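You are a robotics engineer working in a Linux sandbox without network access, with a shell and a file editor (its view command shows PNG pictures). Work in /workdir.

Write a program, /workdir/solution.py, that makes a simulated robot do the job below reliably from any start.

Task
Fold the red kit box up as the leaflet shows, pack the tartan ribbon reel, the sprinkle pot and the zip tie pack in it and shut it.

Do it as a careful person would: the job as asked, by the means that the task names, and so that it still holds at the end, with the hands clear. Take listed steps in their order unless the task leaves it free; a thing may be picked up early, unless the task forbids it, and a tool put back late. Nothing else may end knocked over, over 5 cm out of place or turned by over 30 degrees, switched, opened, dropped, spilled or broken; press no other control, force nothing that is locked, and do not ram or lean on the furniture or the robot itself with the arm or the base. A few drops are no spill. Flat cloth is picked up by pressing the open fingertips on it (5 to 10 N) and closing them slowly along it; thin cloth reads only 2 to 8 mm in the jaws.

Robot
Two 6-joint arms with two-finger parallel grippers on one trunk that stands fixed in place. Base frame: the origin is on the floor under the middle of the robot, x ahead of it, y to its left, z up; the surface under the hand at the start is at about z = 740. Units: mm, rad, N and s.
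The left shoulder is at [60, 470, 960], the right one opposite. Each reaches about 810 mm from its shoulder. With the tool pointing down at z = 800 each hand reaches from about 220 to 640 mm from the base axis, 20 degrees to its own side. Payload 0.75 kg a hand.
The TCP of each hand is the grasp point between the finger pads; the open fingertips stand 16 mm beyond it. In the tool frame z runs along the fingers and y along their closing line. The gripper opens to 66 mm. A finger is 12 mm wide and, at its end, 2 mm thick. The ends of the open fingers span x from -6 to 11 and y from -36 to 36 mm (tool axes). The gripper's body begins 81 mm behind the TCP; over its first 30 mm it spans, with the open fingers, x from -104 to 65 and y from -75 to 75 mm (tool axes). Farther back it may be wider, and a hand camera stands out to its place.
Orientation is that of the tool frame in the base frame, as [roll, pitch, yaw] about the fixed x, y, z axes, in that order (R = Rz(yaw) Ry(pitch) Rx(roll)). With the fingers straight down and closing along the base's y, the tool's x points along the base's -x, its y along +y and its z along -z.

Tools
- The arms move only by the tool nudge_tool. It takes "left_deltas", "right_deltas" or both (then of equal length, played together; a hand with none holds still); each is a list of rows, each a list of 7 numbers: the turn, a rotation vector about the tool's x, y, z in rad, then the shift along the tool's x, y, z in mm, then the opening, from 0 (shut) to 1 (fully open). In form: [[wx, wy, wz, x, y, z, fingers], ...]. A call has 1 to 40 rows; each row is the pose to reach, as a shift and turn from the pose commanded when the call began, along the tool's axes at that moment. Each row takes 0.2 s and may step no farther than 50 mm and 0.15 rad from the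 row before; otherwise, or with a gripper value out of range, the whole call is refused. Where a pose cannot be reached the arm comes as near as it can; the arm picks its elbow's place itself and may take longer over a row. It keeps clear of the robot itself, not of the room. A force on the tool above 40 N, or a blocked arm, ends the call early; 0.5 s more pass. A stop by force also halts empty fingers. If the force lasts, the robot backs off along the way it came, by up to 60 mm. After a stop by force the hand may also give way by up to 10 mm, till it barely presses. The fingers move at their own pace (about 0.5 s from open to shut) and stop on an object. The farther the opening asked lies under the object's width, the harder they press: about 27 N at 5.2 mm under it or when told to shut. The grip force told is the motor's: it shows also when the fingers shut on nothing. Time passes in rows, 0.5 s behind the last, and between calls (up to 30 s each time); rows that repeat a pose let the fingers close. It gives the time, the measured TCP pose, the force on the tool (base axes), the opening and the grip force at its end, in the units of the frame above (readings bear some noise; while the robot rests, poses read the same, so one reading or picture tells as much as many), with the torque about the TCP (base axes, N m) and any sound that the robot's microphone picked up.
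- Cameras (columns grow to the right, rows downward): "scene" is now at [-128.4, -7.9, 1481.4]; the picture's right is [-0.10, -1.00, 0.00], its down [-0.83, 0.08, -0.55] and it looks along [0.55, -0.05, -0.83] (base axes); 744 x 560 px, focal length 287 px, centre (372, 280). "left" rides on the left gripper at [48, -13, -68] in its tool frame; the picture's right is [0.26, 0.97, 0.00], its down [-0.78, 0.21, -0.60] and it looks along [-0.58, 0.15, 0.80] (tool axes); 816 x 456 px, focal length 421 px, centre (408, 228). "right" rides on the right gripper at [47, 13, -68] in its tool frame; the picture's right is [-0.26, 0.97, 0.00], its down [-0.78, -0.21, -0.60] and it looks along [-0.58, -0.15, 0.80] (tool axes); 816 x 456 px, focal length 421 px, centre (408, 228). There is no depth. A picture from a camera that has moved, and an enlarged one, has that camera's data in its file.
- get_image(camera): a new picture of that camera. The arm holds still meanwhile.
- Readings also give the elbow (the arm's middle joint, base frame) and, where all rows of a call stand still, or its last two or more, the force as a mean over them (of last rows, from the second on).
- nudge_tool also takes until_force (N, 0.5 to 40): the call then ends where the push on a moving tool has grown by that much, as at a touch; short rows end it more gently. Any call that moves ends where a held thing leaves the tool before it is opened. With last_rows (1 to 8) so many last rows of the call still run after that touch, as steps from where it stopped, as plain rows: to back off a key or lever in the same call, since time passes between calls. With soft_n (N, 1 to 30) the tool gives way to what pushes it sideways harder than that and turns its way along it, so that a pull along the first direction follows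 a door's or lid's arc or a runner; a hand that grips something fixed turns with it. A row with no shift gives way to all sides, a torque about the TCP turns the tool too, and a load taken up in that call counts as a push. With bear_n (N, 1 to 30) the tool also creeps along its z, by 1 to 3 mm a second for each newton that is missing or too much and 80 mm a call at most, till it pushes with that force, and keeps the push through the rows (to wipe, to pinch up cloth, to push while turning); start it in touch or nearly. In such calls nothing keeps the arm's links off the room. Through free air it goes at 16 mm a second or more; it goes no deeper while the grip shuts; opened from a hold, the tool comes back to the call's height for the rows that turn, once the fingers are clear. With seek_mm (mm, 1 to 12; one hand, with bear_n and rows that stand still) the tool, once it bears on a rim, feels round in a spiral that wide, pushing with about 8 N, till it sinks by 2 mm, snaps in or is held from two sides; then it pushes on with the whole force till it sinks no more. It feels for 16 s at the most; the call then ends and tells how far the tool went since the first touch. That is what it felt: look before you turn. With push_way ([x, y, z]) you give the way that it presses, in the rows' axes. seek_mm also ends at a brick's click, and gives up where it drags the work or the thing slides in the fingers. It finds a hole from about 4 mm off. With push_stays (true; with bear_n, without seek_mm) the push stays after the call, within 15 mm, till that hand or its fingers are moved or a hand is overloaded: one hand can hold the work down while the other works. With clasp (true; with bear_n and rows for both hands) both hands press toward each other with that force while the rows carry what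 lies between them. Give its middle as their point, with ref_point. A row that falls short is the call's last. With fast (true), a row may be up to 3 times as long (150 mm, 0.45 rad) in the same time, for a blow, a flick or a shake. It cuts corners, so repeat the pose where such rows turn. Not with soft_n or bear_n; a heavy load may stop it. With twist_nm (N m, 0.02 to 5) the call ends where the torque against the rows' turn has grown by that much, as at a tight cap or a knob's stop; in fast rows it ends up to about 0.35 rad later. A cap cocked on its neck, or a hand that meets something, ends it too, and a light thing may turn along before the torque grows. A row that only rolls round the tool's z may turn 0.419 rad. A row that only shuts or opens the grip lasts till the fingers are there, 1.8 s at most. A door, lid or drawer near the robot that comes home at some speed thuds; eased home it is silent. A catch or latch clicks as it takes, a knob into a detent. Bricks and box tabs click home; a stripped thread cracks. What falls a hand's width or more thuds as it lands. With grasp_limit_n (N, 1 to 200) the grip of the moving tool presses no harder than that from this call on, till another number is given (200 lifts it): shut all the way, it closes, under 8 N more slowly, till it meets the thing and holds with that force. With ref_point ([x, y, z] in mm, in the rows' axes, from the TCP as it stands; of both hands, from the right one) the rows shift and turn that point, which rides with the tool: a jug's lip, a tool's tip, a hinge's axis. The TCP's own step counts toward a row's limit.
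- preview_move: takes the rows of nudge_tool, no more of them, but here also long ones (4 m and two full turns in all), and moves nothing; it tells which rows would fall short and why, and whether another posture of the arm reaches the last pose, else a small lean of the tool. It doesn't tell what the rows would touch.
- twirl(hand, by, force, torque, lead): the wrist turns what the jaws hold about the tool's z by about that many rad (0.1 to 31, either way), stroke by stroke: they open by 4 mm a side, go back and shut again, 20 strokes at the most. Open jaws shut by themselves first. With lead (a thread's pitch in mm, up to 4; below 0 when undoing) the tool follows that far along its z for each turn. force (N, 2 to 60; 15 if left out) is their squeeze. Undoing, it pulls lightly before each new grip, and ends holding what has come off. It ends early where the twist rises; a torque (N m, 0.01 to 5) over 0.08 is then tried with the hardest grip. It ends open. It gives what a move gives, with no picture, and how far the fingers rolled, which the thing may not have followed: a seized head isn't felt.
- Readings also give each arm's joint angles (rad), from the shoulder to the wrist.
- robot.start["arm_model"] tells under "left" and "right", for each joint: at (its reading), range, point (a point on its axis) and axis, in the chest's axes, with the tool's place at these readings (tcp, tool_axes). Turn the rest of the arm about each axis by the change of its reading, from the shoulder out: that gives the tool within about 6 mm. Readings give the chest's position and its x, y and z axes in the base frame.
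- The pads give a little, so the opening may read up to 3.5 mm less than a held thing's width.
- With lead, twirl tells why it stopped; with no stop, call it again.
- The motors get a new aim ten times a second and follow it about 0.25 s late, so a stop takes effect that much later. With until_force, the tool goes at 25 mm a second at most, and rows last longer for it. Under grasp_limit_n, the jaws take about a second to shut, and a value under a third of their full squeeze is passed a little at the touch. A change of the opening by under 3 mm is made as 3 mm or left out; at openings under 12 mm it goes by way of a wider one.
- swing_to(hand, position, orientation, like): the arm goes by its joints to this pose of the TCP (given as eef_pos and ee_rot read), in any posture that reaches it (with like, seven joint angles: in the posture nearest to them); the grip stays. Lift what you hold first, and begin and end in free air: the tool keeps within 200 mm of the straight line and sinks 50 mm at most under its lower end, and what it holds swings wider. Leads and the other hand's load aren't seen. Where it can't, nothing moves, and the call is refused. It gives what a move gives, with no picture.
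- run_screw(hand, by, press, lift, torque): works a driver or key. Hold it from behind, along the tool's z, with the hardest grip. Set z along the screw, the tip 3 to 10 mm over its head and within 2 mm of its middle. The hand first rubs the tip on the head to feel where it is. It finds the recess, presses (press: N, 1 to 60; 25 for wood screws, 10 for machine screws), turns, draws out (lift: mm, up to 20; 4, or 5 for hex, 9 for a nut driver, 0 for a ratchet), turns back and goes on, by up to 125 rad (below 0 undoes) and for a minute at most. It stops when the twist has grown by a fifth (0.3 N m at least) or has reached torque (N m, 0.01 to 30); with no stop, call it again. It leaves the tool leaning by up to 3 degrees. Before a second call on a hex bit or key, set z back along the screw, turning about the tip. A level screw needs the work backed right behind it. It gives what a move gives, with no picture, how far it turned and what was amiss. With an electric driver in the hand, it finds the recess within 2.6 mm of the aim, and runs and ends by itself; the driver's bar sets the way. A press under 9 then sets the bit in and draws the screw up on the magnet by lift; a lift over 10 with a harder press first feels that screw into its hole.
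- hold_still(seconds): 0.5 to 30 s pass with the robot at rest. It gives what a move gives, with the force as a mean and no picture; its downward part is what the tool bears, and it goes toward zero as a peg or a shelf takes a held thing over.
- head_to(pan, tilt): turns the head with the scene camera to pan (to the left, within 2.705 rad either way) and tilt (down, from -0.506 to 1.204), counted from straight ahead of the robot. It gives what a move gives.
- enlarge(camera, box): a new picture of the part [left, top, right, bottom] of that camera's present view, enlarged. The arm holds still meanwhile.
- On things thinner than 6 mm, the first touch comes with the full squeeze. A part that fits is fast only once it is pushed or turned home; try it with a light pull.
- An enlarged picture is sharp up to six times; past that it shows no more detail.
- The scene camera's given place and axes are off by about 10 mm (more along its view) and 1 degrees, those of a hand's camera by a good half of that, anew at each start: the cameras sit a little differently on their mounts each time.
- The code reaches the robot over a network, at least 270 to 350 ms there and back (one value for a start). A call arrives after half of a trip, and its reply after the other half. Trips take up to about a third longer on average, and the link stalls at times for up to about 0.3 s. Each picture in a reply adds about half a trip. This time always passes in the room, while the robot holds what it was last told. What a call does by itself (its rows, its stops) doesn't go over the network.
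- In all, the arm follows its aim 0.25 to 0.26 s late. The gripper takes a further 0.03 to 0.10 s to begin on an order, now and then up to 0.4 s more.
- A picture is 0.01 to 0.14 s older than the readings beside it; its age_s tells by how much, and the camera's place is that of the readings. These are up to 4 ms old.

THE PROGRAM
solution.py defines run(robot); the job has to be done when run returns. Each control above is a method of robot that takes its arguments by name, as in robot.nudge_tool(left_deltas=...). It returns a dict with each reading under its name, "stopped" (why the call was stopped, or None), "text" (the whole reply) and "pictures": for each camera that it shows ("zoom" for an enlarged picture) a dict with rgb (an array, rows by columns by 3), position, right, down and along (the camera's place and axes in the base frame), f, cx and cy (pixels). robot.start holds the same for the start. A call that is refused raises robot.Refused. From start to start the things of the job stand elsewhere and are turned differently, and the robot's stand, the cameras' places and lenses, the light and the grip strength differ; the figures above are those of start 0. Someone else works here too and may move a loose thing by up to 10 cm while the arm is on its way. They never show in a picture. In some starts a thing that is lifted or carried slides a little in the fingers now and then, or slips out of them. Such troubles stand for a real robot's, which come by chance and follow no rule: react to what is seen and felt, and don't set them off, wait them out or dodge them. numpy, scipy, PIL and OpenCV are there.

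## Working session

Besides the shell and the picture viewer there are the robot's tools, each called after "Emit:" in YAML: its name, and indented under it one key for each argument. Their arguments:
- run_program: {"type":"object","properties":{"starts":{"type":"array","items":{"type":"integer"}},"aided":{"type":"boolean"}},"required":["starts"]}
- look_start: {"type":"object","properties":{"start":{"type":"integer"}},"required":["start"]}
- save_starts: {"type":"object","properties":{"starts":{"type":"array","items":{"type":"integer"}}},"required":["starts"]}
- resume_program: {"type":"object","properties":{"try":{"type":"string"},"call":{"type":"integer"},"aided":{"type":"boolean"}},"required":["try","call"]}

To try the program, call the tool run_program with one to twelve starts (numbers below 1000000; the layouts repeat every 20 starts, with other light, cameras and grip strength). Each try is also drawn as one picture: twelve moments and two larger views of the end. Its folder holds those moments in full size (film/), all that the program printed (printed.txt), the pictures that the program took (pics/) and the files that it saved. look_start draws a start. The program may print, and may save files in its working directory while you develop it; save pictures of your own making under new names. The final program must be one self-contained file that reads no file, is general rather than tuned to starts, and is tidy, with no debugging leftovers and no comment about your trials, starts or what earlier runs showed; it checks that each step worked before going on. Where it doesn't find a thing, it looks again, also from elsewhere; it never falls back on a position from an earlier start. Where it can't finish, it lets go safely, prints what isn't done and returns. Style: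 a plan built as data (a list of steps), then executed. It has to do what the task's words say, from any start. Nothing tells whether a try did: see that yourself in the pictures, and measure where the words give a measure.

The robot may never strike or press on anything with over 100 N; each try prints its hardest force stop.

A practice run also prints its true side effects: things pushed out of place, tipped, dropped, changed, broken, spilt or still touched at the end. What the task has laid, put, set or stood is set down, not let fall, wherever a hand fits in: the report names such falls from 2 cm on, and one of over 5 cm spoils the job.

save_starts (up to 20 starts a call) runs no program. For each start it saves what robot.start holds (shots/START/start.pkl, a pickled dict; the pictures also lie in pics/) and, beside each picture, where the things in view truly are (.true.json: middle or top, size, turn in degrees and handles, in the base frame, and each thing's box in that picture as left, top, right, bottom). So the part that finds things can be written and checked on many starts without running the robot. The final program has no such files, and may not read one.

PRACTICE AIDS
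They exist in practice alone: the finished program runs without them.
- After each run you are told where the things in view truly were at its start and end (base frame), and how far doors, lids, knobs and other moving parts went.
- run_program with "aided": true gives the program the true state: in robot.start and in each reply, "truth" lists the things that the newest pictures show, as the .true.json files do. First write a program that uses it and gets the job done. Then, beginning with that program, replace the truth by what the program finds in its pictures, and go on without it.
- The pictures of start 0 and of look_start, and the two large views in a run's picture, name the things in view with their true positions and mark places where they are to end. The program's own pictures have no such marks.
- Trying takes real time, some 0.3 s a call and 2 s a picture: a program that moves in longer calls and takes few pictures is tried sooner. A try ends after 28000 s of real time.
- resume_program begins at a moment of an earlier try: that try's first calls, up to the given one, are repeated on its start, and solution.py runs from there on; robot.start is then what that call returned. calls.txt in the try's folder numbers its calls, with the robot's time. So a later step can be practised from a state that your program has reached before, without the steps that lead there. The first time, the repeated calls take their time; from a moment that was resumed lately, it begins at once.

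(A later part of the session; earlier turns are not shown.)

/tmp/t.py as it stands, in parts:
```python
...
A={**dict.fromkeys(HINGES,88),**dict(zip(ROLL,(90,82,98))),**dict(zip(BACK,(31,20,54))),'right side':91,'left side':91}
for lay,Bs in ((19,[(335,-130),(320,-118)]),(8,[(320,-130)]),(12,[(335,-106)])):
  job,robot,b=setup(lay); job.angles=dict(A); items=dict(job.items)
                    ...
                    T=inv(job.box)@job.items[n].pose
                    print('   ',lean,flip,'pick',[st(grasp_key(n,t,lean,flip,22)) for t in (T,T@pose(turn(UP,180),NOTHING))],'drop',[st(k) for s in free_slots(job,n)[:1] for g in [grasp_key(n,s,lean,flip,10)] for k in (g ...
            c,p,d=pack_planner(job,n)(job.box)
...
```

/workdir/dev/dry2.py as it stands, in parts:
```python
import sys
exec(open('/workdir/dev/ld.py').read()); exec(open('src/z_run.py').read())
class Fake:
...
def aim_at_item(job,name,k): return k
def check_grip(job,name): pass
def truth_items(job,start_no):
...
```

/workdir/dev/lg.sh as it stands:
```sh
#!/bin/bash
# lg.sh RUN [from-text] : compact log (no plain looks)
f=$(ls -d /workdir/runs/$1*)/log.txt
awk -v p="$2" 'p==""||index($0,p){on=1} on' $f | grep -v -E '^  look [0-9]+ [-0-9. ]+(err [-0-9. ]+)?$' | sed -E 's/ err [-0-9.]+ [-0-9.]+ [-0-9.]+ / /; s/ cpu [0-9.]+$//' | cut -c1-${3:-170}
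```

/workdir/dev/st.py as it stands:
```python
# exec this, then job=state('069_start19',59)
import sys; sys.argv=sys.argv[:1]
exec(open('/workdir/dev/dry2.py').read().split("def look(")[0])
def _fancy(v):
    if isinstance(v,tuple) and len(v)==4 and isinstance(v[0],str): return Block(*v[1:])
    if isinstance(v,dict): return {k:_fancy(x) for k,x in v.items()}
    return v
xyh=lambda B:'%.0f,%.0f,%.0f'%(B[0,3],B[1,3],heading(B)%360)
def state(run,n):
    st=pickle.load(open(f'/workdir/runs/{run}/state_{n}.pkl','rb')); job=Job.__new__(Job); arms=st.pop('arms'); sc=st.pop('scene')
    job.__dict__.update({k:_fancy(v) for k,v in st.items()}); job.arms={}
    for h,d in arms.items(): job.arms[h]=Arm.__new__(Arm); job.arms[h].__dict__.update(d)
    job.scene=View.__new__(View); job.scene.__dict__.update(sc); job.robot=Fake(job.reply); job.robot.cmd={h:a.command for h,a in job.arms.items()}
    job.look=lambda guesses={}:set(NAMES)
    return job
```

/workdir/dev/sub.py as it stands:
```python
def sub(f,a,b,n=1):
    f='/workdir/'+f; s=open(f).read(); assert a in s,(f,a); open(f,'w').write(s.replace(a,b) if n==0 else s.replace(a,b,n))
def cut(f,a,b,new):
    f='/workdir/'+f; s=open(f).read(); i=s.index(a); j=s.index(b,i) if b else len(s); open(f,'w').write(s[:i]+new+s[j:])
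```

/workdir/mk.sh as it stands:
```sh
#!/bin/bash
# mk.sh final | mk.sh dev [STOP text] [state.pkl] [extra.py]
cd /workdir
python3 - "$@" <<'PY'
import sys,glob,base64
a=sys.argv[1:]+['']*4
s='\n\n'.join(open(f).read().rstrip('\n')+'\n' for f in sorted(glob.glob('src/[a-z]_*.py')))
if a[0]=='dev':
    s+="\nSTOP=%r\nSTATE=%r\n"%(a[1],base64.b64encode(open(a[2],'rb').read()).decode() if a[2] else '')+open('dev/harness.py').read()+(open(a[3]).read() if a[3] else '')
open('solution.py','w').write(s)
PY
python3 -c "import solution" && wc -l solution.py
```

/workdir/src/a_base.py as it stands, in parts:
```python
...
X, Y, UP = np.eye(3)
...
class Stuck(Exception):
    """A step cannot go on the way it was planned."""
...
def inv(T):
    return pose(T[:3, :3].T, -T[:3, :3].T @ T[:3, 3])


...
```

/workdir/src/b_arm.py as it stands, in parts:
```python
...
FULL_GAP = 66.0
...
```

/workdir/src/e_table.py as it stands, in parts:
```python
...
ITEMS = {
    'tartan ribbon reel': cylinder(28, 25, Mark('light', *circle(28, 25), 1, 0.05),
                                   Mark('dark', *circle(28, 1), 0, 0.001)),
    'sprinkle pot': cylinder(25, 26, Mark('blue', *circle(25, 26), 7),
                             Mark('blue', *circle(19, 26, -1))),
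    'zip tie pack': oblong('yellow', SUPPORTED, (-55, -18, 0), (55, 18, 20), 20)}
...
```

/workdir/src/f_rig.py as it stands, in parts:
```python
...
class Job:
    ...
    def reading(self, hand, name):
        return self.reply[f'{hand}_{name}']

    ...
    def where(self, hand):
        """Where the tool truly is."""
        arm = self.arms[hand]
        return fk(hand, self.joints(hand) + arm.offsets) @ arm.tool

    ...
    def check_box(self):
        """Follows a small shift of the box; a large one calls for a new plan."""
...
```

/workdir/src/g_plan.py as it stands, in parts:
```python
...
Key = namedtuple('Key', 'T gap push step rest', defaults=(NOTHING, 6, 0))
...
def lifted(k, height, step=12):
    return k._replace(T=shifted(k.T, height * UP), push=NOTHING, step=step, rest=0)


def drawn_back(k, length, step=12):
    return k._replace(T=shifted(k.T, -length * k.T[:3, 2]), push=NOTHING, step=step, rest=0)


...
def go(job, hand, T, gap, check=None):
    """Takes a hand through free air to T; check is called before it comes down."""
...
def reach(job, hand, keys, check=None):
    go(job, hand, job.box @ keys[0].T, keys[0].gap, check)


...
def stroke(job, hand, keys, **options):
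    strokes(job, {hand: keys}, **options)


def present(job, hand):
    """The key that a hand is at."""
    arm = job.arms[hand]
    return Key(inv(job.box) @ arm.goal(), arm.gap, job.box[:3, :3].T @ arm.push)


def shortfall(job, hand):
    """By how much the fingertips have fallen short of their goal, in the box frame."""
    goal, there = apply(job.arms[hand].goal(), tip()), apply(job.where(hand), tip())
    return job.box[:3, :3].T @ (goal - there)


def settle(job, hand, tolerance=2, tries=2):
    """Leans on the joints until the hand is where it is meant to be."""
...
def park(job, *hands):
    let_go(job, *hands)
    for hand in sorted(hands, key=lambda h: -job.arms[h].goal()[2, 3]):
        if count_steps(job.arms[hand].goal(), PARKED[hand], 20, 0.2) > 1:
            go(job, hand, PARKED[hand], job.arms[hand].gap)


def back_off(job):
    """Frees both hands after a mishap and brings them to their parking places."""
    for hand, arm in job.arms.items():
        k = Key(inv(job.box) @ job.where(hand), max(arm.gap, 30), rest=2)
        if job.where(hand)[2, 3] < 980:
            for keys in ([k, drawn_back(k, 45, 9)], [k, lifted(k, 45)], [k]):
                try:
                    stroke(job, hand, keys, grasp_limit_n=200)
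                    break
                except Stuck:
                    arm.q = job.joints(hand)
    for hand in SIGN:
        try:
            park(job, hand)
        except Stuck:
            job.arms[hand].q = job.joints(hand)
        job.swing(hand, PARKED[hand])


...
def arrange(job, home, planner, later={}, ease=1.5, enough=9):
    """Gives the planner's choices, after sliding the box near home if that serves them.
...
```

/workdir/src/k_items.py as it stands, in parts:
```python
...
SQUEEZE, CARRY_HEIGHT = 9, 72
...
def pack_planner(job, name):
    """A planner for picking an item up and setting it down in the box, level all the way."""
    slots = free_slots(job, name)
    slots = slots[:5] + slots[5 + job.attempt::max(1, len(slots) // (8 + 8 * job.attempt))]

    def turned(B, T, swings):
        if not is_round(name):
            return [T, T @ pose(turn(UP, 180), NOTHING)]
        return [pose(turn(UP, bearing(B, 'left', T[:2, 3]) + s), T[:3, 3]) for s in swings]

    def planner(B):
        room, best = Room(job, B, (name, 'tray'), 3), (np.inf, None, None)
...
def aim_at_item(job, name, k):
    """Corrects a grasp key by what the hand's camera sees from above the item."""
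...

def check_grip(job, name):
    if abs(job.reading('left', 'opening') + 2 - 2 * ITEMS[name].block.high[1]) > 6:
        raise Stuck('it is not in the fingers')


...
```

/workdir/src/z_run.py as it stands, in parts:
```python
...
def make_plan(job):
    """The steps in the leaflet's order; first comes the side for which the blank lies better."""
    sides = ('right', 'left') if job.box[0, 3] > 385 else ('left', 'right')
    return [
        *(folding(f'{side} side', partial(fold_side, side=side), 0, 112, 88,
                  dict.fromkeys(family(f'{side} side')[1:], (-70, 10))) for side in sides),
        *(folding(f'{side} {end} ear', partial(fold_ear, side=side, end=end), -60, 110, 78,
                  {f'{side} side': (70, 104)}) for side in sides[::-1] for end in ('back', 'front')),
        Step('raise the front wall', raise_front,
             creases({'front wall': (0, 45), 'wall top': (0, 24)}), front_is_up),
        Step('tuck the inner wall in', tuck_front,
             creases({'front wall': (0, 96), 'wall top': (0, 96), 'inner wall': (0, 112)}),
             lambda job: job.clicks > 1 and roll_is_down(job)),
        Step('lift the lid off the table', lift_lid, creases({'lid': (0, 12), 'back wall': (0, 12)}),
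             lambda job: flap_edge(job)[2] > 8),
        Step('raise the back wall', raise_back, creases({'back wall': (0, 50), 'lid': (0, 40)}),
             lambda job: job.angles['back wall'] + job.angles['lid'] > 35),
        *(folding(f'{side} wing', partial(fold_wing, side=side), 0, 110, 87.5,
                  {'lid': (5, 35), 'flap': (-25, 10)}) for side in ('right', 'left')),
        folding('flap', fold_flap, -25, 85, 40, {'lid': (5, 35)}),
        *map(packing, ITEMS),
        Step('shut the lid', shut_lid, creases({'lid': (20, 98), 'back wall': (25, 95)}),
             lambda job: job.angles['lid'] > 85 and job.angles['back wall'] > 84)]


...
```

View /workdir/runs/072_start5/film.png

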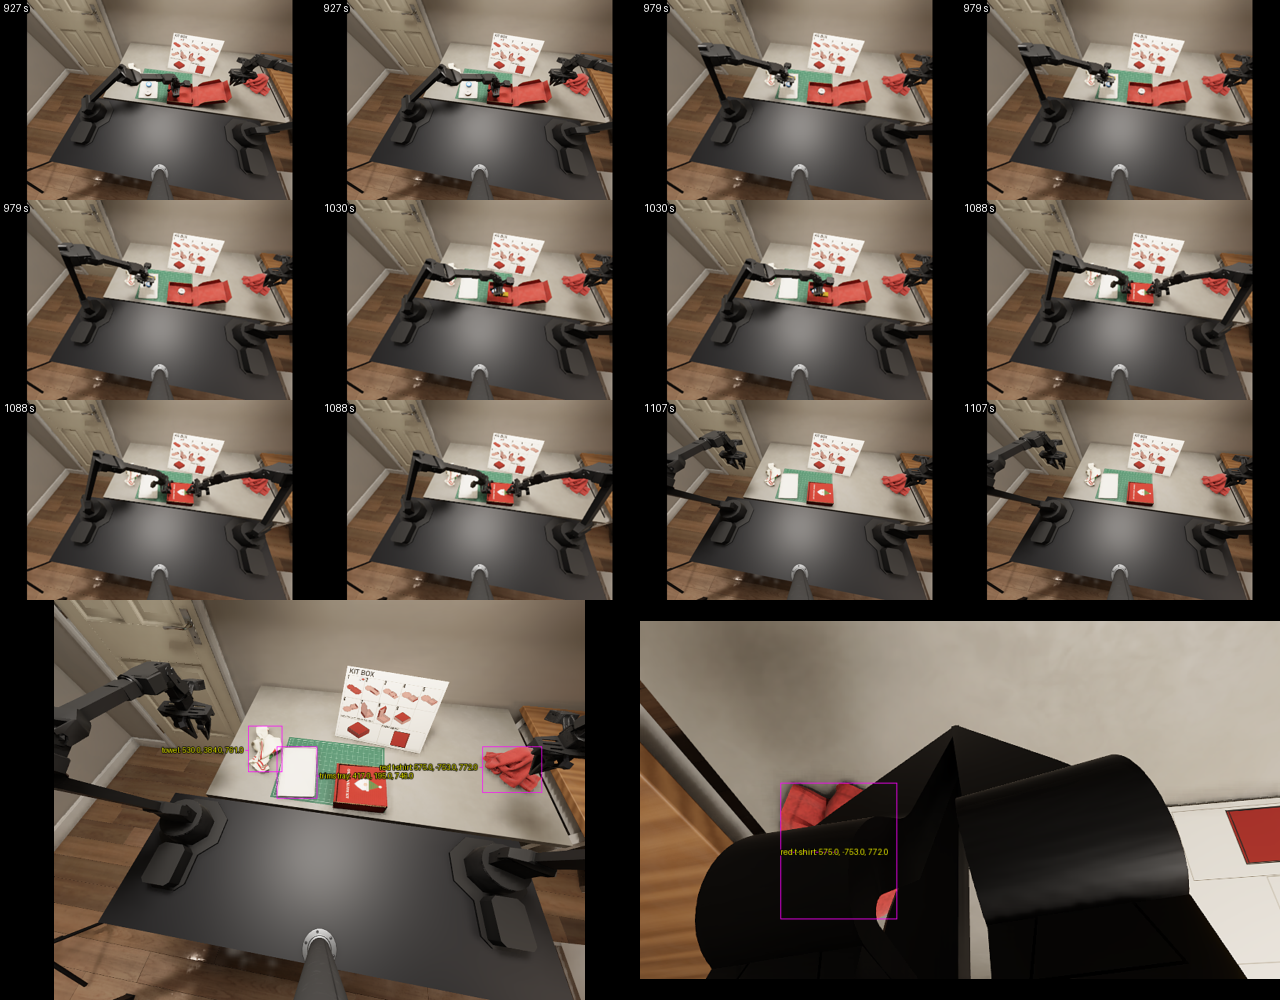

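```bash
cd /workdir && python3 - <<'E'
exec(open('dev/sub.py').read())
sub('src/g_plan.py',"k = Key(inv(job.box) @ job.where(hand), max(arm.gap, 30), rest=2)","k = Key(inv(job.box) @ job.where(hand), FULL_GAP, rest=3)")
cut('src/k_items.py','def check_grip(',None,'''def in_hand(job, name):
    return abs(job.reading('left', 'opening') + 2 - 2 * ITEMS[name].block.high[1]) < 6


def set_down(job, k):
    """Carries the held item over to where the key has it, sets it down and lets go."""
    closed, here = k._replace(gap=0), present(job, 'left')
    over = [lifted(c, k.T[2, 3] + CARRY_HEIGHT - c.T[2, 3], step)
            for c, step in ((here, 8), (closed, 12))]
    stroke(job, 'left', over, carrying=True)
    job.check_box()
    stroke(job, 'left', [lifted(closed, 10, 8), closed._replace(push=-3 * UP, step=3, rest=2)],
           carrying=True)
    stroke(job, 'left', [k._replace(rest=3), lifted(k, CARRY_HEIGHT)], grasp_limit_n=200)


def pack(job, name):
    if name not in job.items:
        return
    pick, drop = arrange(job, (335, -70), pack_planner(job, name), ease=8 if job.packed else 1.5)
    park(job, 'right')
    reach(job, 'left', pick.keys)
    grasp = aim_at_item(job, name, pick.keys[1])
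    stroke(job, 'left', [drawn_back(grasp, 50, 8), drawn_back(grasp, 30, 8), grasp])
    if shortfall(job, 'left')[2] < -7:
        raise Stuck('a finger has come down on it')
    settle(job, 'left')
    stroke(job, 'left', [grasp._replace(gap=0, rest=8)], grasp_limit_n=SQUEEZE)
    if not in_hand(job, name):
        raise Stuck('it is not in the fingers')
    origin = job.box @ grasp.T
    try:
        set_down(job, drop.keys[1])
    except Stuck:
        if in_hand(job, name) and job.arms['left'].gap == 0:
            set_down(job, grasp._replace(T=inv(job.box) @ origin))
        raise
    job.items[name] = job.items[name]._replace(pose=job.box @ drop.tag)
''')
sub('src/z_run.py',"{'lid': (5, 35), 'flap': (-25, 10)}","{'lid': (-10, 30), 'flap': (-30, 10)}")
sub('src/z_run.py',"-25, 85, 40, {'lid': (5, 35)}","-30, 85, 40, {'lid': (-10, 30)}")
sub('dev/dry2.py',"def check_grip(job,name): pass","def in_hand(job,name): return True")
E
bash dev/dryall.sh | cut -c1-330
```

```text
0 321,-69,160  ls:->370,-90,180r3 rs:->400,-90,180Rr1 rbe:r2 rfe:l1 lbe:r3 lfe:->370,-90,180Rl7 rfw:l1 tiwi:l5 llot:r2 rbw:r3 rw:r2 lw:r2 f:r2 ptrr:->335,-70,180Rl2 psp:l1 pztp:l4 sl:r2 | t 762 calls 186 looks 59 cpu 16 
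1 410,-230,165  rs:->400,-174,180r2 ls:->370,-174,180Rr2 lbe:->385,-174,190r4 lfe:l6 rbe:r3 rfe:->370,-174,180l5 rfw:l7 tiwi:->345,-102,180Rl6 llot:->380,-90,180Rr2 rbw:r4 rw:r2 lw:r3 f:r2 ptrr:->335,-70,180Rl2 psp:l1 pztp:l4 sl:r2 | t 785 calls 201 looks 65 cpu 22 
2 318,-115,197  ls:->370,-90,180r3 rs:->400,-162,180Rr2[17s] rbe:r3 rfe:l4 lbe:r5 lfe:->370,-90,180Rl7 rfw:l1 tiwi:l5 llot:r2 rbw:r3 rw:r2 lw:r2 f:r2 ptrr:->335,-70,180Rl2 psp:l1 pztp:l4 sl:r2 | t 765 calls 187 looks 59 cpu 28 
Trying to pack the zip tie pack: the hands find no postures for it.
3 358,-177,163  ls:->370,-162,180r3 rs:->400,-162,180Rr2 rbe:r3 rfe:l4 lbe:r5 lfe:->340,-174,180Rl7 rfw:l2 tiwi:->360,-90,180Rl4 llot:r1 rbw:r3 rw:r1 lw:r2 f:r1 ptrr:l5 psp:l4 pztp: | t 663 calls 163 looks 53 cpu 24 FAIL
4 290,-155,166  ls:->325,-150,180r3 rs:->385,-138,180Rr5[8s] rbe:r2 rfe:l1 lbe:r4 lfe:->340,-150,180Rl7 rfw:l2 tiwi:->360,-90,180Rl4 llot:r1 rbw:r3 rw:r1 lw:r2 f:r1 ptrr:l3 psp:l3 pztp:l5 sl:r2 | t 752 calls 184 looks 59 cpu 22 
Trying to pack the zip tie pack: the hands find no postures for it.
5 429,-118,186  rs:->400,-126,180r3 ls:->370,-126,180Rr3 lbe:r4 lfe:->340,-126,180Rl5 rbe:r7 rfe:->370,-126,180Rl2 rfw:l3 tiwi:->360,-90,180Rl4 llot:r1 rbw:r3 rw:r1 lw:r2 f:r1 ptrr:l5 psp:l4 pztp: | t 693 calls 166 looks 55 cpu 31 FAIL
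Trying to pack the zip tie pack: the hands find no postures for it.
6 360,-143,159  ls:->370,-150,180r3 rs:->400,-150,180Rr2 rbe:r3 rfe:l3 lbe:r4 lfe:->340,-150,180Rl7 rfw:l2 tiwi:->360,-90,180Rl4 llot:r1 rbw:r3 rw:r1 lw:r2 f:r1 ptrr:l5 psp:l4 pztp: | t 652 calls 161 looks 53 cpu 28 FAIL
7 400,-136,180  rs:r4 ls:->370,-90,180Rr2 lbe:r3 lfe:l5 rbe:r2 rfe:l2 rfw:l1 tiwi:l5 llot:r2 rbw:r3 rw:r2 lw:r2 f:r2 ptrr:->335,-70,180Rl2 psp:l1 pztp:l4 sl:r2 | t 725 calls 171 looks 54 cpu 10 
8 327,-245,183  ls:->370,-234,180r3 rs:->400,-222,180Rr3[5s] rbe:r5 rfe:->370,-234,180Rl9 lbe:->400,-234,180Rr7 lfe:->370,-234,170r5[9s] rfw:->375,-234,180l9 tiwi:->285,-138,180Rl6 llot:->380,-138,180Rr4 rbw:r4 rw:r4 lw:r4 f:r4 ptrr:->320,-130,180Rl5 psp:l3 pztp:l6 sl:r2 | t 811 calls 211 looks 67 cpu 31 
9 407,-102,212  rs:->400,-114,180r3[9s] ls:r5 lbe:r3 lfe:->355,-114,180Rl5 rbe:r5 rfe:->370,-114,180Rl2 rfw:l2 tiwi:l6 llot:r3 rbw:r3 rw:r3 lw:r4 f:r3 ptrr:->335,-70,180Rl2 psp:l1 pztp:l4 sl:r2 | t 767 calls 182 looks 58 cpu 21 
10 380,-127,177  ls:r4 rs:->400,-90,180r1[5s] rbe:r2 rfe:l1 lbe:r3 lfe:->370,-90,180Rl7 rfw:l1 tiwi:l5 llot:r2 rbw:r3 rw:r2 lw:r2 f:r2 ptrr:->335,-70,180Rl2 psp:l1 pztp:l4 sl:r2 | t 730 calls 176 looks 57 cpu 14 
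Trying to pack the zip tie pack: the hands find no postures for it.
11 304,-124,161  ls:->370,-138,180r3 rs:->400,-138,180Rr2 rbe:r2 rfe:l2 lbe:r4 lfe:->340,-126,180Rl6 rfw:l3 tiwi:->360,-90,180Rl4 llot:r1 rbw:r3 rw:r1 lw:r2 f:r1 ptrr:l5 psp:l4 pztp: | t 677 calls 163 looks 53 cpu 30 FAIL
12 331,-275,170  ls:->370,-222,180r3 rs:->400,-222,180Rr3 rbe:r5 rfe:->385,-222,180Rl5 lbe:->400,-222,180Rr7 lfe:->370,-222,170r6[9s] rfw:->360,-222,180l5 tiwi:->315,-126,180Rl5 llot:->380,-114,180Rr3 rbw:r4 rw:r3 lw:r4 f:r3 ptrr:->320,-106,180Rl3 psp:l2 pztp:l6 sl:r2 | t 847 calls 214 looks 68 cpu 31 
13 331,-87,160  ls:->370,-90,180r3 rs:->400,-90,180Rr1 rbe:r2 rfe:l1 lbe:r3 lfe:->370,-90,180Rl7 rfw:l4 tiwi:l5 llot:r2 rbw:r3 rw:r2 lw:r2 f:r2 ptrr:->335,-70,180Rl2 psp:l1 pztp:l4 sl:r2 | t 767 calls 185 looks 59 cpu 14 
14 374,-83,180  ls:r4 rs:->400,-90,180Rr1 rbe:r2 rfe:l1 lbe:r3 lfe:->370,-90,180Rl7 rfw:l2 tiwi:l5 llot:r2 rbw:r3 rw:r2 lw:r2 f:r2 ptrr:->335,-70,180Rl2 psp:l1 pztp:l4 sl:r2 | t 751 calls 179 looks 57 cpu 13 
Trying to pack the zip tie pack: the hands find no postures for it.
15 375,-118,195  ls:->370,-114,180r3 rs:->400,-126,180Rr2 rbe:r2 rfe:l1 lbe:r4 lfe:->355,-114,180Rl6 rfw:l3 tiwi:->360,-90,180Rl4 llot:r1 rbw:r3 rw:r1 lw:r2 f:r1 ptrr:l5 psp:l4 pztp: | t 679 calls 163 looks 53 cpu 27 FAIL
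16 358,-45,155  ls:->370,-90,180r3 rs:->400,-90,180Rr1 rbe:r2 rfe:l1 lbe:r3 lfe:->370,-90,180Rl7 rfw:l1 tiwi:l5 llot:r2 rbw:r3 rw:r2 lw:r2 f:r2 ptrr:->335,-70,180Rl2 psp:l1 pztp:l4 sl:r2 | t 761 calls 187 looks 59 cpu 15 
17 292,-130,151  ls:->355,-138,180r3 rs:->400,-150,190r2[10s] rbe:->370,-126,180r2 rfe:l1 lbe:r4 lfe:->355,-114,180Rl6 rfw:->360,-126,180Rl3 tiwi:->360,-90,180Rl4 llot:r1 rbw:r3 rw:r1 lw:r2 f:r1 ptrr:l3 psp:l3 pztp:l4 sl:r2 | t 781 calls 196 looks 63 cpu 25 
18 416,-93,151  rs:->400,-90,180r2 ls:->370,-90,180Rr2 lbe:r3 lfe:l5 rbe:r2 rfe:l2 rfw:l1 tiwi:l5 llot:r2 rbw:r3 rw:r2 lw:r2 f:r2 ptrr:->335,-70,180Rl2 psp:l1 pztp:l4 sl:r2 | t 749 calls 180 looks 57 cpu 13 
19 439,-287,179  rs:->400,-234,179Rr3[7s] ls:r5 lbe:r7 lfe:->355,-234,170r5[9s] rbe:->370,-234,180r6 rfe:l10 rfw:->360,-234,180Rl5 tiwi:->285,-138,180Rl6 llot:->380,-126,180Rr4 rbw:r4 rw:r4 lw:r4 f:r4 ptrr:->335,-130,180Rl5 psp:l4 pztp:l7 sl:r2 | t 774 calls 198 looks 63 cpu 32 
```

```bash
cd /workdir && python3 - <<'E'
s=open('/tmp/t.py').read()
s=s.replace("((19,[(335,-130),(320,-118)]),(8,[(320,-130)]),(12,[(335,-106)]))","((5,[(360,-90),(350,-80),(365,-100)]),(3,[(360,-90)]),(19,[(335,-130)]))").replace("xy==(335,-130)","xy==(360,-90) and lay==5")
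open('/tmp/t.py','w').write(s)
E
python3 /tmp/t.py
```

```text
    0 1 pick ['0/44', '0/44'] drop ['far/-0', 'far/29']
    0 -1 pick ['0/44', '0/44'] drop ['far/-0', 'far/29']
    14 1 pick ['0/39', '0/39'] drop ['1/-2', '1/28']
    14 -1 pick ['0/41', '0/41'] drop ['1/-1', '1/28']
    26 1 pick ['2/34', '0/34'] drop ['0/-3', '0/27']
    26 -1 pick ['2/37', '0/37'] drop ['0/-3', '0/27']
    36 1 pick ['inf/29', '0/29'] drop ['0/-2', '0/27']
    36 -1 pick ['inf/32', '0/32'] drop ['0/-5', '0/27']
5  | clear 86 5.3(8,8 l26 b-63) 4.2(-36,-48 l26 b-82) X
5  | clear 76 3.4(-32,16 l26 b-60) 1.9(-28,-48 l14 b-83) 4.2(41,0 l26 b-90)
5  | clear 92 6.2(8,8 l26 b-63) 4.5(-36,-48 l26 b-82) X
3  | clear 49 5.3(8,8 l26 b-63) 4.2(-36,-48 l26 b-82) X
19  | clear 19 5.9(-32,16 l36 b-64) 4.1(-28,-48 l26 b-86) 7.2(41,0 l26 b-90)
```

```bash
cd /workdir && python3 - <<'E'
exec(open('dev/sub.py').read())
sub('src/k_items.py',"slots = slots[:5] + slots[5 + job.attempt::max(1, len(slots) // (8 + 8 * job.attempt))]","slots = slots[:5] + (slots[3 + job.attempt::len(slots) // 20 + 1] if job.attempt > 1 else [])")
E
python3 dev/dry2.py 3 5 | cut -c1-330 & python3 dev/dry2.py 6 15 | cut -c1-330; wait; ./mk.sh dev
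```

```text
6 360,-143,159  ls:->370,-150,180r3 rs:->400,-150,180Rr2 rbe:r3 rfe:l3 lbe:r4 lfe:->340,-150,180Rl7 rfw:l2 tiwi:->360,-90,180Rl4 llot:r1 rbw:r3 rw:r1 lw:r2 f:r1 ptrr:l4 psp:l2 pztp:l4 sl:r2 | t 740 calls 183 looks 59 cpu 17 
15 375,-118,195  ls:->370,-114,180r3 rs:->400,-126,180Rr2 rbe:r2 rfe:l1 lbe:r4 lfe:->355,-114,180Rl6 rfw:l3 tiwi:->360,-90,180Rl4 llot:r1 rbw:r3 rw:r1 lw:r2 f:r1 ptrr:l4 psp:l2 pztp:l4 sl:r2 | t 768 calls 185 looks 59 cpu 15 
3 358,-177,163  ls:->370,-162,180r3 rs:->400,-162,180Rr2 rbe:r3 rfe:l4 lbe:r5 lfe:->340,-174,180Rl7 rfw:l2 tiwi:->360,-90,180Rl4 llot:r1 rbw:r3 rw:r1 lw:r2 f:r1 ptrr:l4 psp:l2 pztp:l4 sl:r2 | t 750 calls 185 looks 59 cpu 15 
5 429,-118,186  rs:->400,-126,180r3 ls:->370,-126,180Rr3 lbe:r4 lfe:->340,-126,180Rl5 rbe:r7 rfe:->370,-126,180Rl2 rfw:l3 tiwi:->360,-90,180Rl4 llot:r1 rbw:r3 rw:r1 lw:r2 f:r1 ptrr:l4 psp:l2 pztp:l4 sl:r2 | t 782 calls 188 looks 61 cpu 18 
2247 solution.py
```

Emit:
run_program:
  starts: [21,22,23,24,28,29,32,39]
  aided: true

```text
start 21: the program ran to its end; ended at 424 s after 171 calls; force stops 5, the hardest at 44 N; side effects: none; picture: runs/073_start21/film.png
truly, at the start (base frame, mm): red kit box middle [410.0, -230.0, 741.0], turned 165.0 degrees; tartan ribbon reel middle [326.0, 133.0, 756.0], turned -88.0 degrees; red kit box inside top [410.0, -231.0, 743.0], turned 165.0 degrees; sprinkle pot middle [411.0, 136.0, 757.0], turned -88.0 degrees; zip tie pack middle [496.0, 140.0, 754.0], turned -88.0 degrees; red kit box right side middle [292.0, -199.0, 741.0], turned to 0.0 degrees (shut 90.0, open 0.0); red kit box back wall middle [378.0, -353.0, 741.0], turned to -0.0 degrees (shut 90.0, open 0.0); red kit box right back ear middle [260.0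, -322.0, 741.0], turned to 0.0 degrees (shut 90.0, open 0.0); trims tray middle [416.0, 137.0, 746.0], turned -88.0 degrees; red kit box front wall middle [442.0, -107.0, 741.0], turned to -0.0 degrees (shut 90.0, open 0.0); red kit box right front ear middle [324.0, -76.0, 741.0], turned to -0.0 degrees (shut 90.0, open 0.0); red kit box wall top middle [449.0, -79.0, 741.0], turned to -0.0 degrees (shut 90.0, open 0.0); red kit box left side middle [528.0, -261.0, 741.0], turned to 0.0 degrees (shut 90.0, open 0.0); red kit box inner wall middle [456.0, -51.0, 741.0], turned to 0.0 degrees (shut 90.0, open 0.0); red kit box left back ear middle [496.0, -383.0, 741.0], turned to 0.0 degrees (shut 90.0, open 0.0); red kit box left front ear middle [560.0, -137.0, 741.0], turned to -0.0 degrees (shut 90.0, open 0.0)
truly, at the end (base frame, mm): red kit box middle [432.0, -188.0, 742.0], turned 175.0 degrees; tartan ribbon reel middle [326.0, 133.0, 756.0], turned -88.0 degrees; red kit box inside top [432.0, -190.0, 743.0], turned 175.0 degrees; sprinkle pot middle [411.0, 136.0, 757.0], turned -88.0 degrees; zip tie pack middle [496.0, 140.0, 754.0], turned -88.0 degrees; red kit box lid flap middle [398.0, -553.0, 742.0], turned to 0.0 degrees (shut 90.0, open 0.0); red kit box right lid wing middle [297.0, -429.0, 742.0], turned to 0.1 degrees (shut 90.0, open 0.0); red kit box lid middle [409.0, -436.0, 741.0], turned to 0.1 degrees (shut 90.0, open 0.0); towel middle [480.0, 333.0, 761.0], its own corners [[614.0, 348.0, 742.0], [541.0, 395.0, 741.0], [345.0, 269.0, 763.0], [470.0, 348.0, 783.0]], 21% lying open; red kit box left lid wing middle [520.0, -450.0, 742.0], turned to 0.1 degrees (shut 90.0, open 0.0); red kit box right back ear middle [319.0, -304.0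, 767.0], turned to -7.3 degrees (shut 90.0, open 0.0); red kit box back wall middle [420.0, -315.0, 742.0], turned to -0.1 degrees (shut 90.0, open 0.0); red t-shirt middle [525.0, -803.0, 772.0], its own corners (two of the hem, then the upper outer ends) [[520.0, -724.0, 741.0], [528.0, -796.0, 741.0], [426.0, -852.0, 741.0], [602.0, -748.0, 741.0]], the middle of its top edge [502.0, -887.0, 745.0], 21% lying open; red kit box left back ear middle [542.0, -325.0, 742.0], turned to 0.0 degrees (shut 90.0, open 0.0); trims tray middle [416.0, 137.0, 746.0], turned -88.0 degrees; red kit box right side middle [334.0, -179.0, 767.0], turned to 85.5 degrees (shut 90.0, open 0.0)
truly, parts that move: red kit box right side turns from 90 (shut) to 0 (open) degrees: 0 at the start, 0 to 145.5 on the way, 85.5 at the end; red kit box back wall turns from 90 (shut) to 0 (open) degrees: -0 at the start, -0.1 to -0 on the way, -0.1 at the end; red kit box right back ear turns from 90 (shut) to 0 (open) degrees: 0 at the start, -21.5 to 0 on the way, -7.3 at the end; red kit box front wall turns from 90 (shut) to 0 (open) degrees: -0 at the start, -0 to -0 on the way, -0 at the end; red kit box right front ear turns from 90 (shut) to 0 (open) degrees: -0 at the start, -21.2 to -0 on the way, -7.1 at the end; red kit box wall top turns from 90 (shut) to 0 (open) degrees: -0 at the start, -0.1 to 0.2 on the way, 0.1 at the end; red kit box left side turns from 90 (shut) to 0 (open) degrees: 0 at the start, 0 to 0 on the way, 0 at the end; red kit box inner wall turns from 90 (shut) to 0 (open) degrees: 0 at the start, 0 to 0.1 on the way, 0.1 at the end
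Trying to fold the right side: a move ended early (stopped in row 2 (right hand): the force on the tool passed its limit at 40 N (the readings are from after the stop); the commanded pose is now the measured one).
Trying to fold the right side: a move ended early (stopped in row 20 (right hand): the force on the tool passed its limit at 40 N (the readings are from after the stop); the commanded pose is now the measured one).
Trying to fold the right side: a move ended early (stopped in row 19 (right hand): the force on the tool passed its limit at 42 N (the readings are from after the stop); the commanded pose is now the measured one).
Trying to fold the right side: a move ended early (stopped in row 20 (right hand): the force on the tool passed its limit at 42 N (the readings are from after the stop); the commanded pose is now the measured one).
Trying to fold the right side: a move ended early (stopped in row 20 (right hand): the force on the tool passed its limit at 44 N (the readings are from after the stop); the commanded pose is now the measured one).
NOT DONE fold the right side

start 22: the program ran to its end; ended at 646 s after 294 calls; force stops 0; side effects: none; picture: runs/073_start22/film.png
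truly, at the start (base frame, mm): red kit box middle [318.0, -115.0, 741.0], turned -163.0 degrees; tartan ribbon reel middle [550.0, 256.0, 756.0], turned 93.0 degrees; red kit box inside top [319.0, -117.0, 743.0], turned -163.0 degrees; sprinkle pot middle [465.0, 251.0, 757.0], turned 93.0 degrees; zip tie pack middle [380.0, 246.0, 754.0], turned 93.0 degrees; trims tray middle [460.0, 251.0, 746.0], turned 93.0 degrees; towel middle [430.0, 433.0, 761.0], its own corners [[564.0, 447.0, 742.0], [491.0, 495.0, 741.0], [295.0, 369.0, 763.0], [421.0, 448.0, 783.0]], 21% lying open; red kit box left front ear middle [399.0, 41.0, 741.0], turned to -0.0 degrees (shut 90.0, open 0.0); red kit box front wall middle [282.0, 7.0, 741.0], turned to -0.0 degrees (shut 90.0, open 0.0); red kit box wall top middle [274.0, 34.0, 741.0], turned to -0.0 degrees (shut 90.0, open 0.0); red kit box inner wall middle [266.0, 62.0, 741.0], turned to 0.0 degrees (shut 90.0, open 0.0); red kit box right side middle [201.0, -150.0, 741.0], turned to 0.0 degrees (shut 90.0, open 0.0); red kit box left side middle [435.0, -81.0, 741.0], turned to 0.0 degrees (shut 90.0, open 0.0); red kit box back wall middle [355.0, -237.0, 741.0], turned to -0.0 degrees (shut 90.0, open 0.0); red kit box right back ear middle [237.0, -272.0, 741.0], turned to 0.0 degrees (shut 90.0, open 0.0); red kit box left back ear middle [471.0, -202.0, 741.0], turned to 0.0 degrees (shut 90.0, open 0.0)
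truly, at the end (base frame, mm): red kit box middle [318.0, -115.0, 741.0], turned -163.0 degrees; tartan ribbon reel middle [550.0, 256.0, 756.0], turned 93.0 degrees; red kit box inside top [319.0, -117.0, 743.0], turned -163.0 degrees; sprinkle pot middle [465.0, 251.0, 757.0], turned 93.0 degrees; zip tie pack middle [380.0, 246.0, 754.0], turned 93.0 degrees; towel middle [430.0, 433.0, 761.0], its own corners [[564.0, 447.0, 742.0], [491.0, 495.0, 741.0], [295.0, 369.0, 763.0], [421.0, 448.0, 783.0]], 21% lying open; red kit box lid flap middle [423.0, -467.0, 741.0], turned to 0.0 degrees (shut 90.0, open 0.0); red t-shirt middle [474.0, -703.0, 772.0], its own corners (two of the hem, then the upper outer ends) [[470.0, -624.0, 741.0], [478.0, -696.0, 741.0], [376.0, -752.0, 741.0], [551.0, -648.0, 741.0]], the middle of its top edge [451.0, -787.0, 745.0], 21% lying open; red kit box right lid wing middle [283.0, -390.0, 741.0], turned to 0.0 degrees (shut 90.0, open 0.0); red kit box lid middle [389.0, -354.0, 741.0], turned to 0.0 degrees (shut 90.0, open 0.0); trims tray middle [460.0, 251.0, 746.0], turned 93.0 degrees; red kit box left lid wing middle [498.0, -326.0, 741.0], turned to 0.0 degrees (shut 90.0, open 0.0); red kit box right back ear middle [237.0, -272.0, 741.0], turned to 0.0 degrees (shut 90.0, open 0.0); red kit box back wall middle [355.0, -237.0, 741.0], turned to -0.0 degrees (shut 90.0, open 0.0)
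truly, parts that move: red kit box left front ear turns from 90 (shut) to 0 (open) degrees: -0 at the start, -0 to -0 on the way, -0 at the end; red kit box front wall turns from 90 (shut) to 0 (open) degrees: -0 at the start, -0 to -0 on the way, -0 at the end; red kit box wall top turns from 90 (shut) to 0 (open) degrees: -0 at the start, -0 to -0 on the way, -0 at the end; red kit box inner wall turns from 90 (shut) to 0 (open) degrees: 0 at the start, 0 to 0 on the way, 0 at the end; red kit box right side turns from 90 (shut) to 0 (open) degrees: 0 at the start, 0 to 0 on the way, 0 at the end; red kit box left side turns from 90 (shut) to 0 (open) degrees: 0 at the start, 0 to 0 on the way, 0 at the end; red kit box back wall turns from 90 (shut) to 0 (open) degrees: -0 at the start, -0 to -0 on the way, -0 at the end; red kit box right back ear turns from 90 (shut) to 0 (open) degrees: 0 at the start, 0 to 0 on the way, 0 at the end
Trying to find the blank: a hand camera saw too little of it.
Trying to find the blank: what the hand cameras saw does not fit together.
Trying to find the blank: a hand camera saw too little of it.
Trying to find the blank: a hand camera saw too little of it.
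NOT DONE find the blank

start 23: the program ran to its end; ended at 545 s after 204 calls; force stops 5, the hardest at 40 N; side effects: none; picture: runs/073_start23/film.png
truly, at the start (base frame, mm): red kit box middle [358.0, -177.0, 741.0], turned 163.0 degrees; tartan ribbon reel middle [312.0, 148.0, 756.0], turned -91.0 degrees; red kit box inside top [358.0, -179.0, 743.0], turned 163.0 degrees; sprinkle pot middle [397.0, 147.0, 757.0], turned -91.0 degrees; zip tie pack middle [482.0, 145.0, 754.0], turned -91.0 degrees; red kit box left side middle [475.0, -214.0, 741.0], turned to 0.0 degrees (shut 90.0, open 0.0); red kit box left back ear middle [438.0, -335.0, 741.0], turned to 0.0 degrees (shut 90.0, open 0.0); red kit box back wall middle [321.0, -299.0, 741.0], turned to -0.0 degrees (shut 90.0, open 0.0); trims tray middle [402.0, 147.0, 746.0], turned -91.0 degrees; red kit box left front ear middle [513.0, -92.0, 741.0], turned to -0.0 degrees (shut 90.0, open 0.0); red kit box front wall middle [396.0, -56.0, 741.0], turned to -0.0 degrees (shut 90.0, open 0.0); red kit box right side middle [242.0, -141.0, 741.0], turned to 0.0 degrees (shut 90.0, open 0.0); red kit box right back ear middle [204.0, -263.0, 741.0], turned to 0.0 degrees (shut 90.0, open 0.0); red kit box wall top middle [405.0, -28.0, 741.0], turned to -0.0 degrees (shut 90.0, open 0.0); red kit box inner wall middle [413.0, -1.0, 741.0], turned to 0.0 degrees (shut 90.0, open 0.0); red kit box left lid wing middle [391.0, -452.0, 741.0], turned to 0.0 degrees (shut 90.0, open 0.0)
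truly, at the end (base frame, mm): red kit box middle [448.0, -167.0, 742.0], turned 173.0 degrees; tartan ribbon reel middle [312.0, 148.0, 756.0], turned -91.0 degrees; red kit box inside top [448.0, -169.0, 743.0], turned 173.0 degrees; sprinkle pot middle [397.0, 147.0, 757.0], turned -91.0 degrees; zip tie pack middle [482.0, 145.0, 754.0], turned -91.0 degrees; red kit box lid flap middle [402.0, -531.0, 742.0], turned to 0.0 degrees (shut 90.0, open 0.0); red kit box right lid wing middle [305.0, -404.0, 742.0], turned to 0.1 degrees (shut 90.0, open 0.0); red kit box lid middle [417.0, -414.0, 741.0], turned to 0.0 degrees (shut 90.0, open 0.0); towel middle [480.0, 333.0, 761.0], its own corners [[614.0, 347.0, 742.0], [541.0, 395.0, 741.0], [345.0, 269.0, 763.0], [471.0, 348.0, 783.0]], 21% lying open; red kit box left lid wing middle [527.0, -432.0, 742.0], turned to 0.1 degrees (shut 90.0, open 0.0); red kit box right back ear middle [331.0, -280.0, 767.0], turned to -5.5 degrees (shut 90.0, open 0.0); red t-shirt middle [524.0, -803.0, 772.0], its own corners (two of the hem, then the upper outer ends) [[520.0, -724.0, 741.0], [528.0, -796.0, 741.0], [426.0, -852.0, 741.0], [601.0, -748.0, 741.0]], the middle of its top edge [501.0, -887.0, 745.0], 21% lying open; red kit box back wall middle [432.0, -293.0, 741.0], turned to 0.0 degrees (shut 90.0, open 0.0); red kit box left back ear middle [546.0, -299.0, 769.0], turned to -44.6 degrees (shut 90.0, open 0.0); trims tray middle [402.0, 147.0, 746.0], turned -91.0 degrees
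truly, parts that move: red kit box left side turns from 90 (shut) to 0 (open) degrees: 0 at the start, 0 to 160.8 on the way, 95.4 at the end; red kit box left back ear turns from 90 (shut) to 0 (open) degrees: 0 at the start, -78.3 to 0.1 on the way, -44.6 at the end; red kit box back wall turns from 90 (shut) to 0 (open) degrees: -0 at the start, -0.1 to -0 on the way, 0 at the end; red kit box left front ear turns from 90 (shut) to 0 (open) degrees: -0 at the start, -78.4 to -0 on the way, -44.5 at the end; red kit box front wall turns from 90 (shut) to 0 (open) degrees: -0 at the start, -0 to -0 on the way, -0 at the end; red kit box right side turns from 90 (shut) to 0 (open) degrees: 0 at the start, 0 to 144.6 on the way, 84.9 at the end; red kit box right back ear turns from 90 (shut) to 0 (open) degrees: 0 at the start, -18.8 to 0.1 on the way, -5.5 at the end; red kit box wall top turns from 90 (shut) to 0 (open) degrees: -0 at the start, -0.1 to 0.1 on the way, 0.1 at the end
Trying to fold the right side: a move ended early (stopped in row 2 (right hand): the force on the tool passed its limit at 40 N (the readings are from after the stop); the commanded pose is now the measured one).
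Trying to fold the right side: a move ended early (stopped in row 20 (right hand): the force on the tool passed its limit at 40 N (the readings are from after the stop); the commanded pose is now the measured one).
Trying to fold the right side: a move ended early (stopped in row 19 (right hand): the force on the tool passed its limit at 40 N (the readings are from after the stop); the commanded pose is now the measured one).
Trying to fold the right side: a move ended early (stopped in row 20 (right hand): the force on the tool passed its limit at 40 N (the readings are from after the stop); the commanded pose is now the measured one).
Trying to fold the right side: a move ended early (stopped in row 20 (right hand): the force on the tool passed its limit at 40 N (the readings are from after the stop); the commanded pose is now the measured one).
NOT DONE fold the right side

start 24: the program ran to its end; ended at 554 s after 216 calls; force stops 5, the hardest at 42 N; side effects: none; picture: runs/073_start24/film.png
truly, at the start (base frame, mm): red kit box middle [290.0, -155.0, 741.0], turned 166.0 degrees; tartan ribbon reel middle [506.0, 190.0, 756.0], turned 96.0 degrees; red kit box inside top [290.0, -156.0, 743.0], turned 166.0 degrees; sprinkle pot middle [422.0, 181.0, 757.0], turned 96.0 degrees; zip tie pack middle [337.0, 171.0, 754.0], turned 96.0 degrees; red kit box front wall middle [322.0, -31.0, 741.0], turned to -0.0 degrees (shut 90.0, open 0.0); red kit box wall top middle [329.0, -3.0, 741.0], turned to -0.0 degrees (shut 90.0, open 0.0); red kit box left side middle [409.0, -185.0, 741.0], turned to 0.0 degrees (shut 90.0, open 0.0); trims tray middle [417.0, 180.0, 746.0], turned 96.0 degrees; red kit box left front ear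 middle [440.0, -61.0, 741.0], turned to -0.0 degrees (shut 90.0, open 0.0); red kit box inner wall middle [336.0, 24.0, 741.0], turned to 0.0 degrees (shut 90.0, open 0.0); red kit box right front ear middle [203.0, -1.0, 741.0], turned to -0.0 degrees (shut 90.0, open 0.0); red kit box back wall middle [259.0, -278.0, 741.0], turned to -0.0 degrees (shut 90.0, open 0.0); red kit box left back ear middle [377.0, -308.0, 741.0], turned to 0.0 degrees (shut 90.0, open 0.0); towel middle [430.0, 383.0, 761.0], its own corners [[564.0, 397.0, 742.0], [491.0, 445.0, 741.0], [295.0, 319.0, 763.0], [421.0, 398.0, 783.0]], 21% lying open; leaflet middle [622.0, -226.0, 873.0], turned -83.0 degrees
truly, at the end (base frame, mm): red kit box middle [390.0, -139.0, 741.0], turned 177.0 degrees; tartan ribbon reel middle [506.0, 190.0, 756.0], turned 96.0 degrees; red kit box inside top [390.0, -141.0, 743.0], turned 177.0 degrees; sprinkle pot middle [422.0, 181.0, 757.0], turned 96.0 degrees; zip tie pack middle [337.0, 171.0, 754.0], turned 96.0 degrees; red kit box lid flap middle [373.0, -506.0, 742.0], turned to 0.0 degrees (shut 90.0, open 0.0); towel middle [430.0, 383.0, 761.0], its own corners [[564.0, 397.0, 742.0], [491.0, 445.0, 741.0], [295.0, 319.0, 763.0], [421.0, 398.0, 783.0]], 21% lying open; red kit box lid middle [379.0, -388.0, 741.0], turned to 0.0 degrees (shut 90.0, open 0.0); red kit box right lid wing middle [266.0, -386.0, 742.0], turned to 0.0 degrees (shut 90.0, open 0.0); red t-shirt middle [474.0, -753.0, 772.0], its own corners (two of the hem, then the upper outer ends) [[470.0, -674.0, 741.0], [478.0, -746.0, 741.0], [376.0, -802.0, 741.0], [551.0, -698.0, 741.0]], the middle of its top edge [451.0, -837.0, 745.0], 21% lying open; red kit box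 left lid wing middle [491.0, -397.0, 742.0], turned to 0.1 degrees (shut 90.0, open 0.0); red kit box right back ear middle [282.0, -261.0, 767.0], turned to -7.5 degrees (shut 90.0, open 0.0); red kit box back wall middle [384.0, -266.0, 741.0], turned to -0.0 degrees (shut 90.0, open 0.0); trims tray middle [417.0, 180.0, 746.0], turned 96.0 degrees; red kit box left back ear middle [497.0, -266.0, 767.0], turned to -35.9 degrees (shut 90.0, open 0.0)
truly, parts that move: red kit box front wall turns from 90 (shut) to 0 (open) degrees: -0 at the start, -0 to -0 on the way, -0 at the end; red kit box wall top turns from 90 (shut) to 0 (open) degrees: -0 at the start, -0.1 to 0.2 on the way, 0.2 at the end; red kit box left side turns from 90 (shut) to 0 (open) degrees: 0 at the start, 0 to 161 on the way, 91 at the end; red kit box left front ear turns from 90 (shut) to 0 (open) degrees: -0 at the start, -78.8 to -0 on the way, -36 at the end; red kit box inner wall turns from 90 (shut) to 0 (open) degrees: 0 at the start, 0 to 0.1 on the way, 0 at the end; red kit box right front ear turns from 90 (shut) to 0 (open) degrees: -0 at the start, -20.6 to -0 on the way, -7.4 at the end; red kit box back wall turns from 90 (shut) to 0 (open) degrees: -0 at the start, -0.1 to -0 on the way, -0 at the end; red kit box left back ear turns from 90 (shut) to 0 (open) degrees: 0 at the start, -78.8 to 0.1 on the way, -35.9 at the end
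Trying to fold the right side: a move ended early (stopped in row 2 (right hand): the force on the tool passed its limit at 40 N (the readings are from after the stop); the commanded pose is now the measured one).
Trying to fold the right side: a move ended early (stopped in row 20 (right hand): the force on the tool passed its limit at 40 N (the readings are from after the stop); the commanded pose is now the measured one).
Trying to fold the right side: a move ended early (stopped in row 19 (right hand): the force on the tool passed its limit at 42 N (the readings are from after the stop); the commanded pose is now the measured one).
Trying to fold the right side: a move ended early (stopped in row 20 (right hand): the force on the tool passed its limit at 40 N (the readings are from after the stop); the commanded pose is now the measured one).
Trying to fold the right side: a move ended early (stopped in row 20 (right hand): the force on the tool passed its limit at 40 N (the readings are from after the stop); the commanded pose is now the measured one).
NOT DONE fold the right side

start 28: the program ran to its end; ended at 505 s after 212 calls; force stops 5, the hardest at 44 N; side effects: none; picture: runs/073_start28/film.png
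truly, at the start (base frame, mm): red kit box middle [327.0, -245.0, 741.0], turned -177.0 degrees; tartan ribbon reel middle [508.0, 108.0, 756.0], turned 100.0 degrees; red kit box inside top [328.0, -247.0, 743.0], turned -177.0 degrees; sprinkle pot middle [424.0, 93.0, 757.0], turned 100.0 degrees; zip tie pack middle [340.0, 78.0, 754.0], turned 100.0 degrees; trims tray middle [419.0, 92.0, 746.0], turned 100.0 degrees; red kit box left side middle [449.0, -238.0, 741.0], turned to 0.0 degrees (shut 90.0, open 0.0); red kit box inner wall middle [317.0, -61.0, 741.0], turned to 0.0 degrees (shut 90.0, open 0.0); red kit box front wall middle [321.0, -118.0, 741.0], turned to -0.0 degrees (shut 90.0, open 0.0); red kit box left front ear middle [442.0, -111.0, 741.0], turned to -0.0 degrees (shut 90.0, open 0.0); towel middle [430.0, 283.0, 761.0], its own corners [[564.0, 297.0, 742.0], [491.0, 345.0, 741.0], [295.0, 219.0, 763.0], [421.0, 298.0, 783.0]], 21% lying open; red kit box wall top middle [319.0, -89.0, 741.0], turned to -0.0 degrees (shut 90.0, open 0.0); red kit box back wall middle [334.0, -372.0, 741.0], turned to -0.0 degrees (shut 90.0, open 0.0); red kit box left back ear middle [456.0, -365.0, 741.0], turned to 0.0 degrees (shut 90.0, open 0.0); leaflet middle [652.0, -277.0, 873.0], turned -84.0 degrees; red kit box right side middle [205.0, -252.0, 741.0], turned to 0.0 degrees (shut 90.0, open 0.0)
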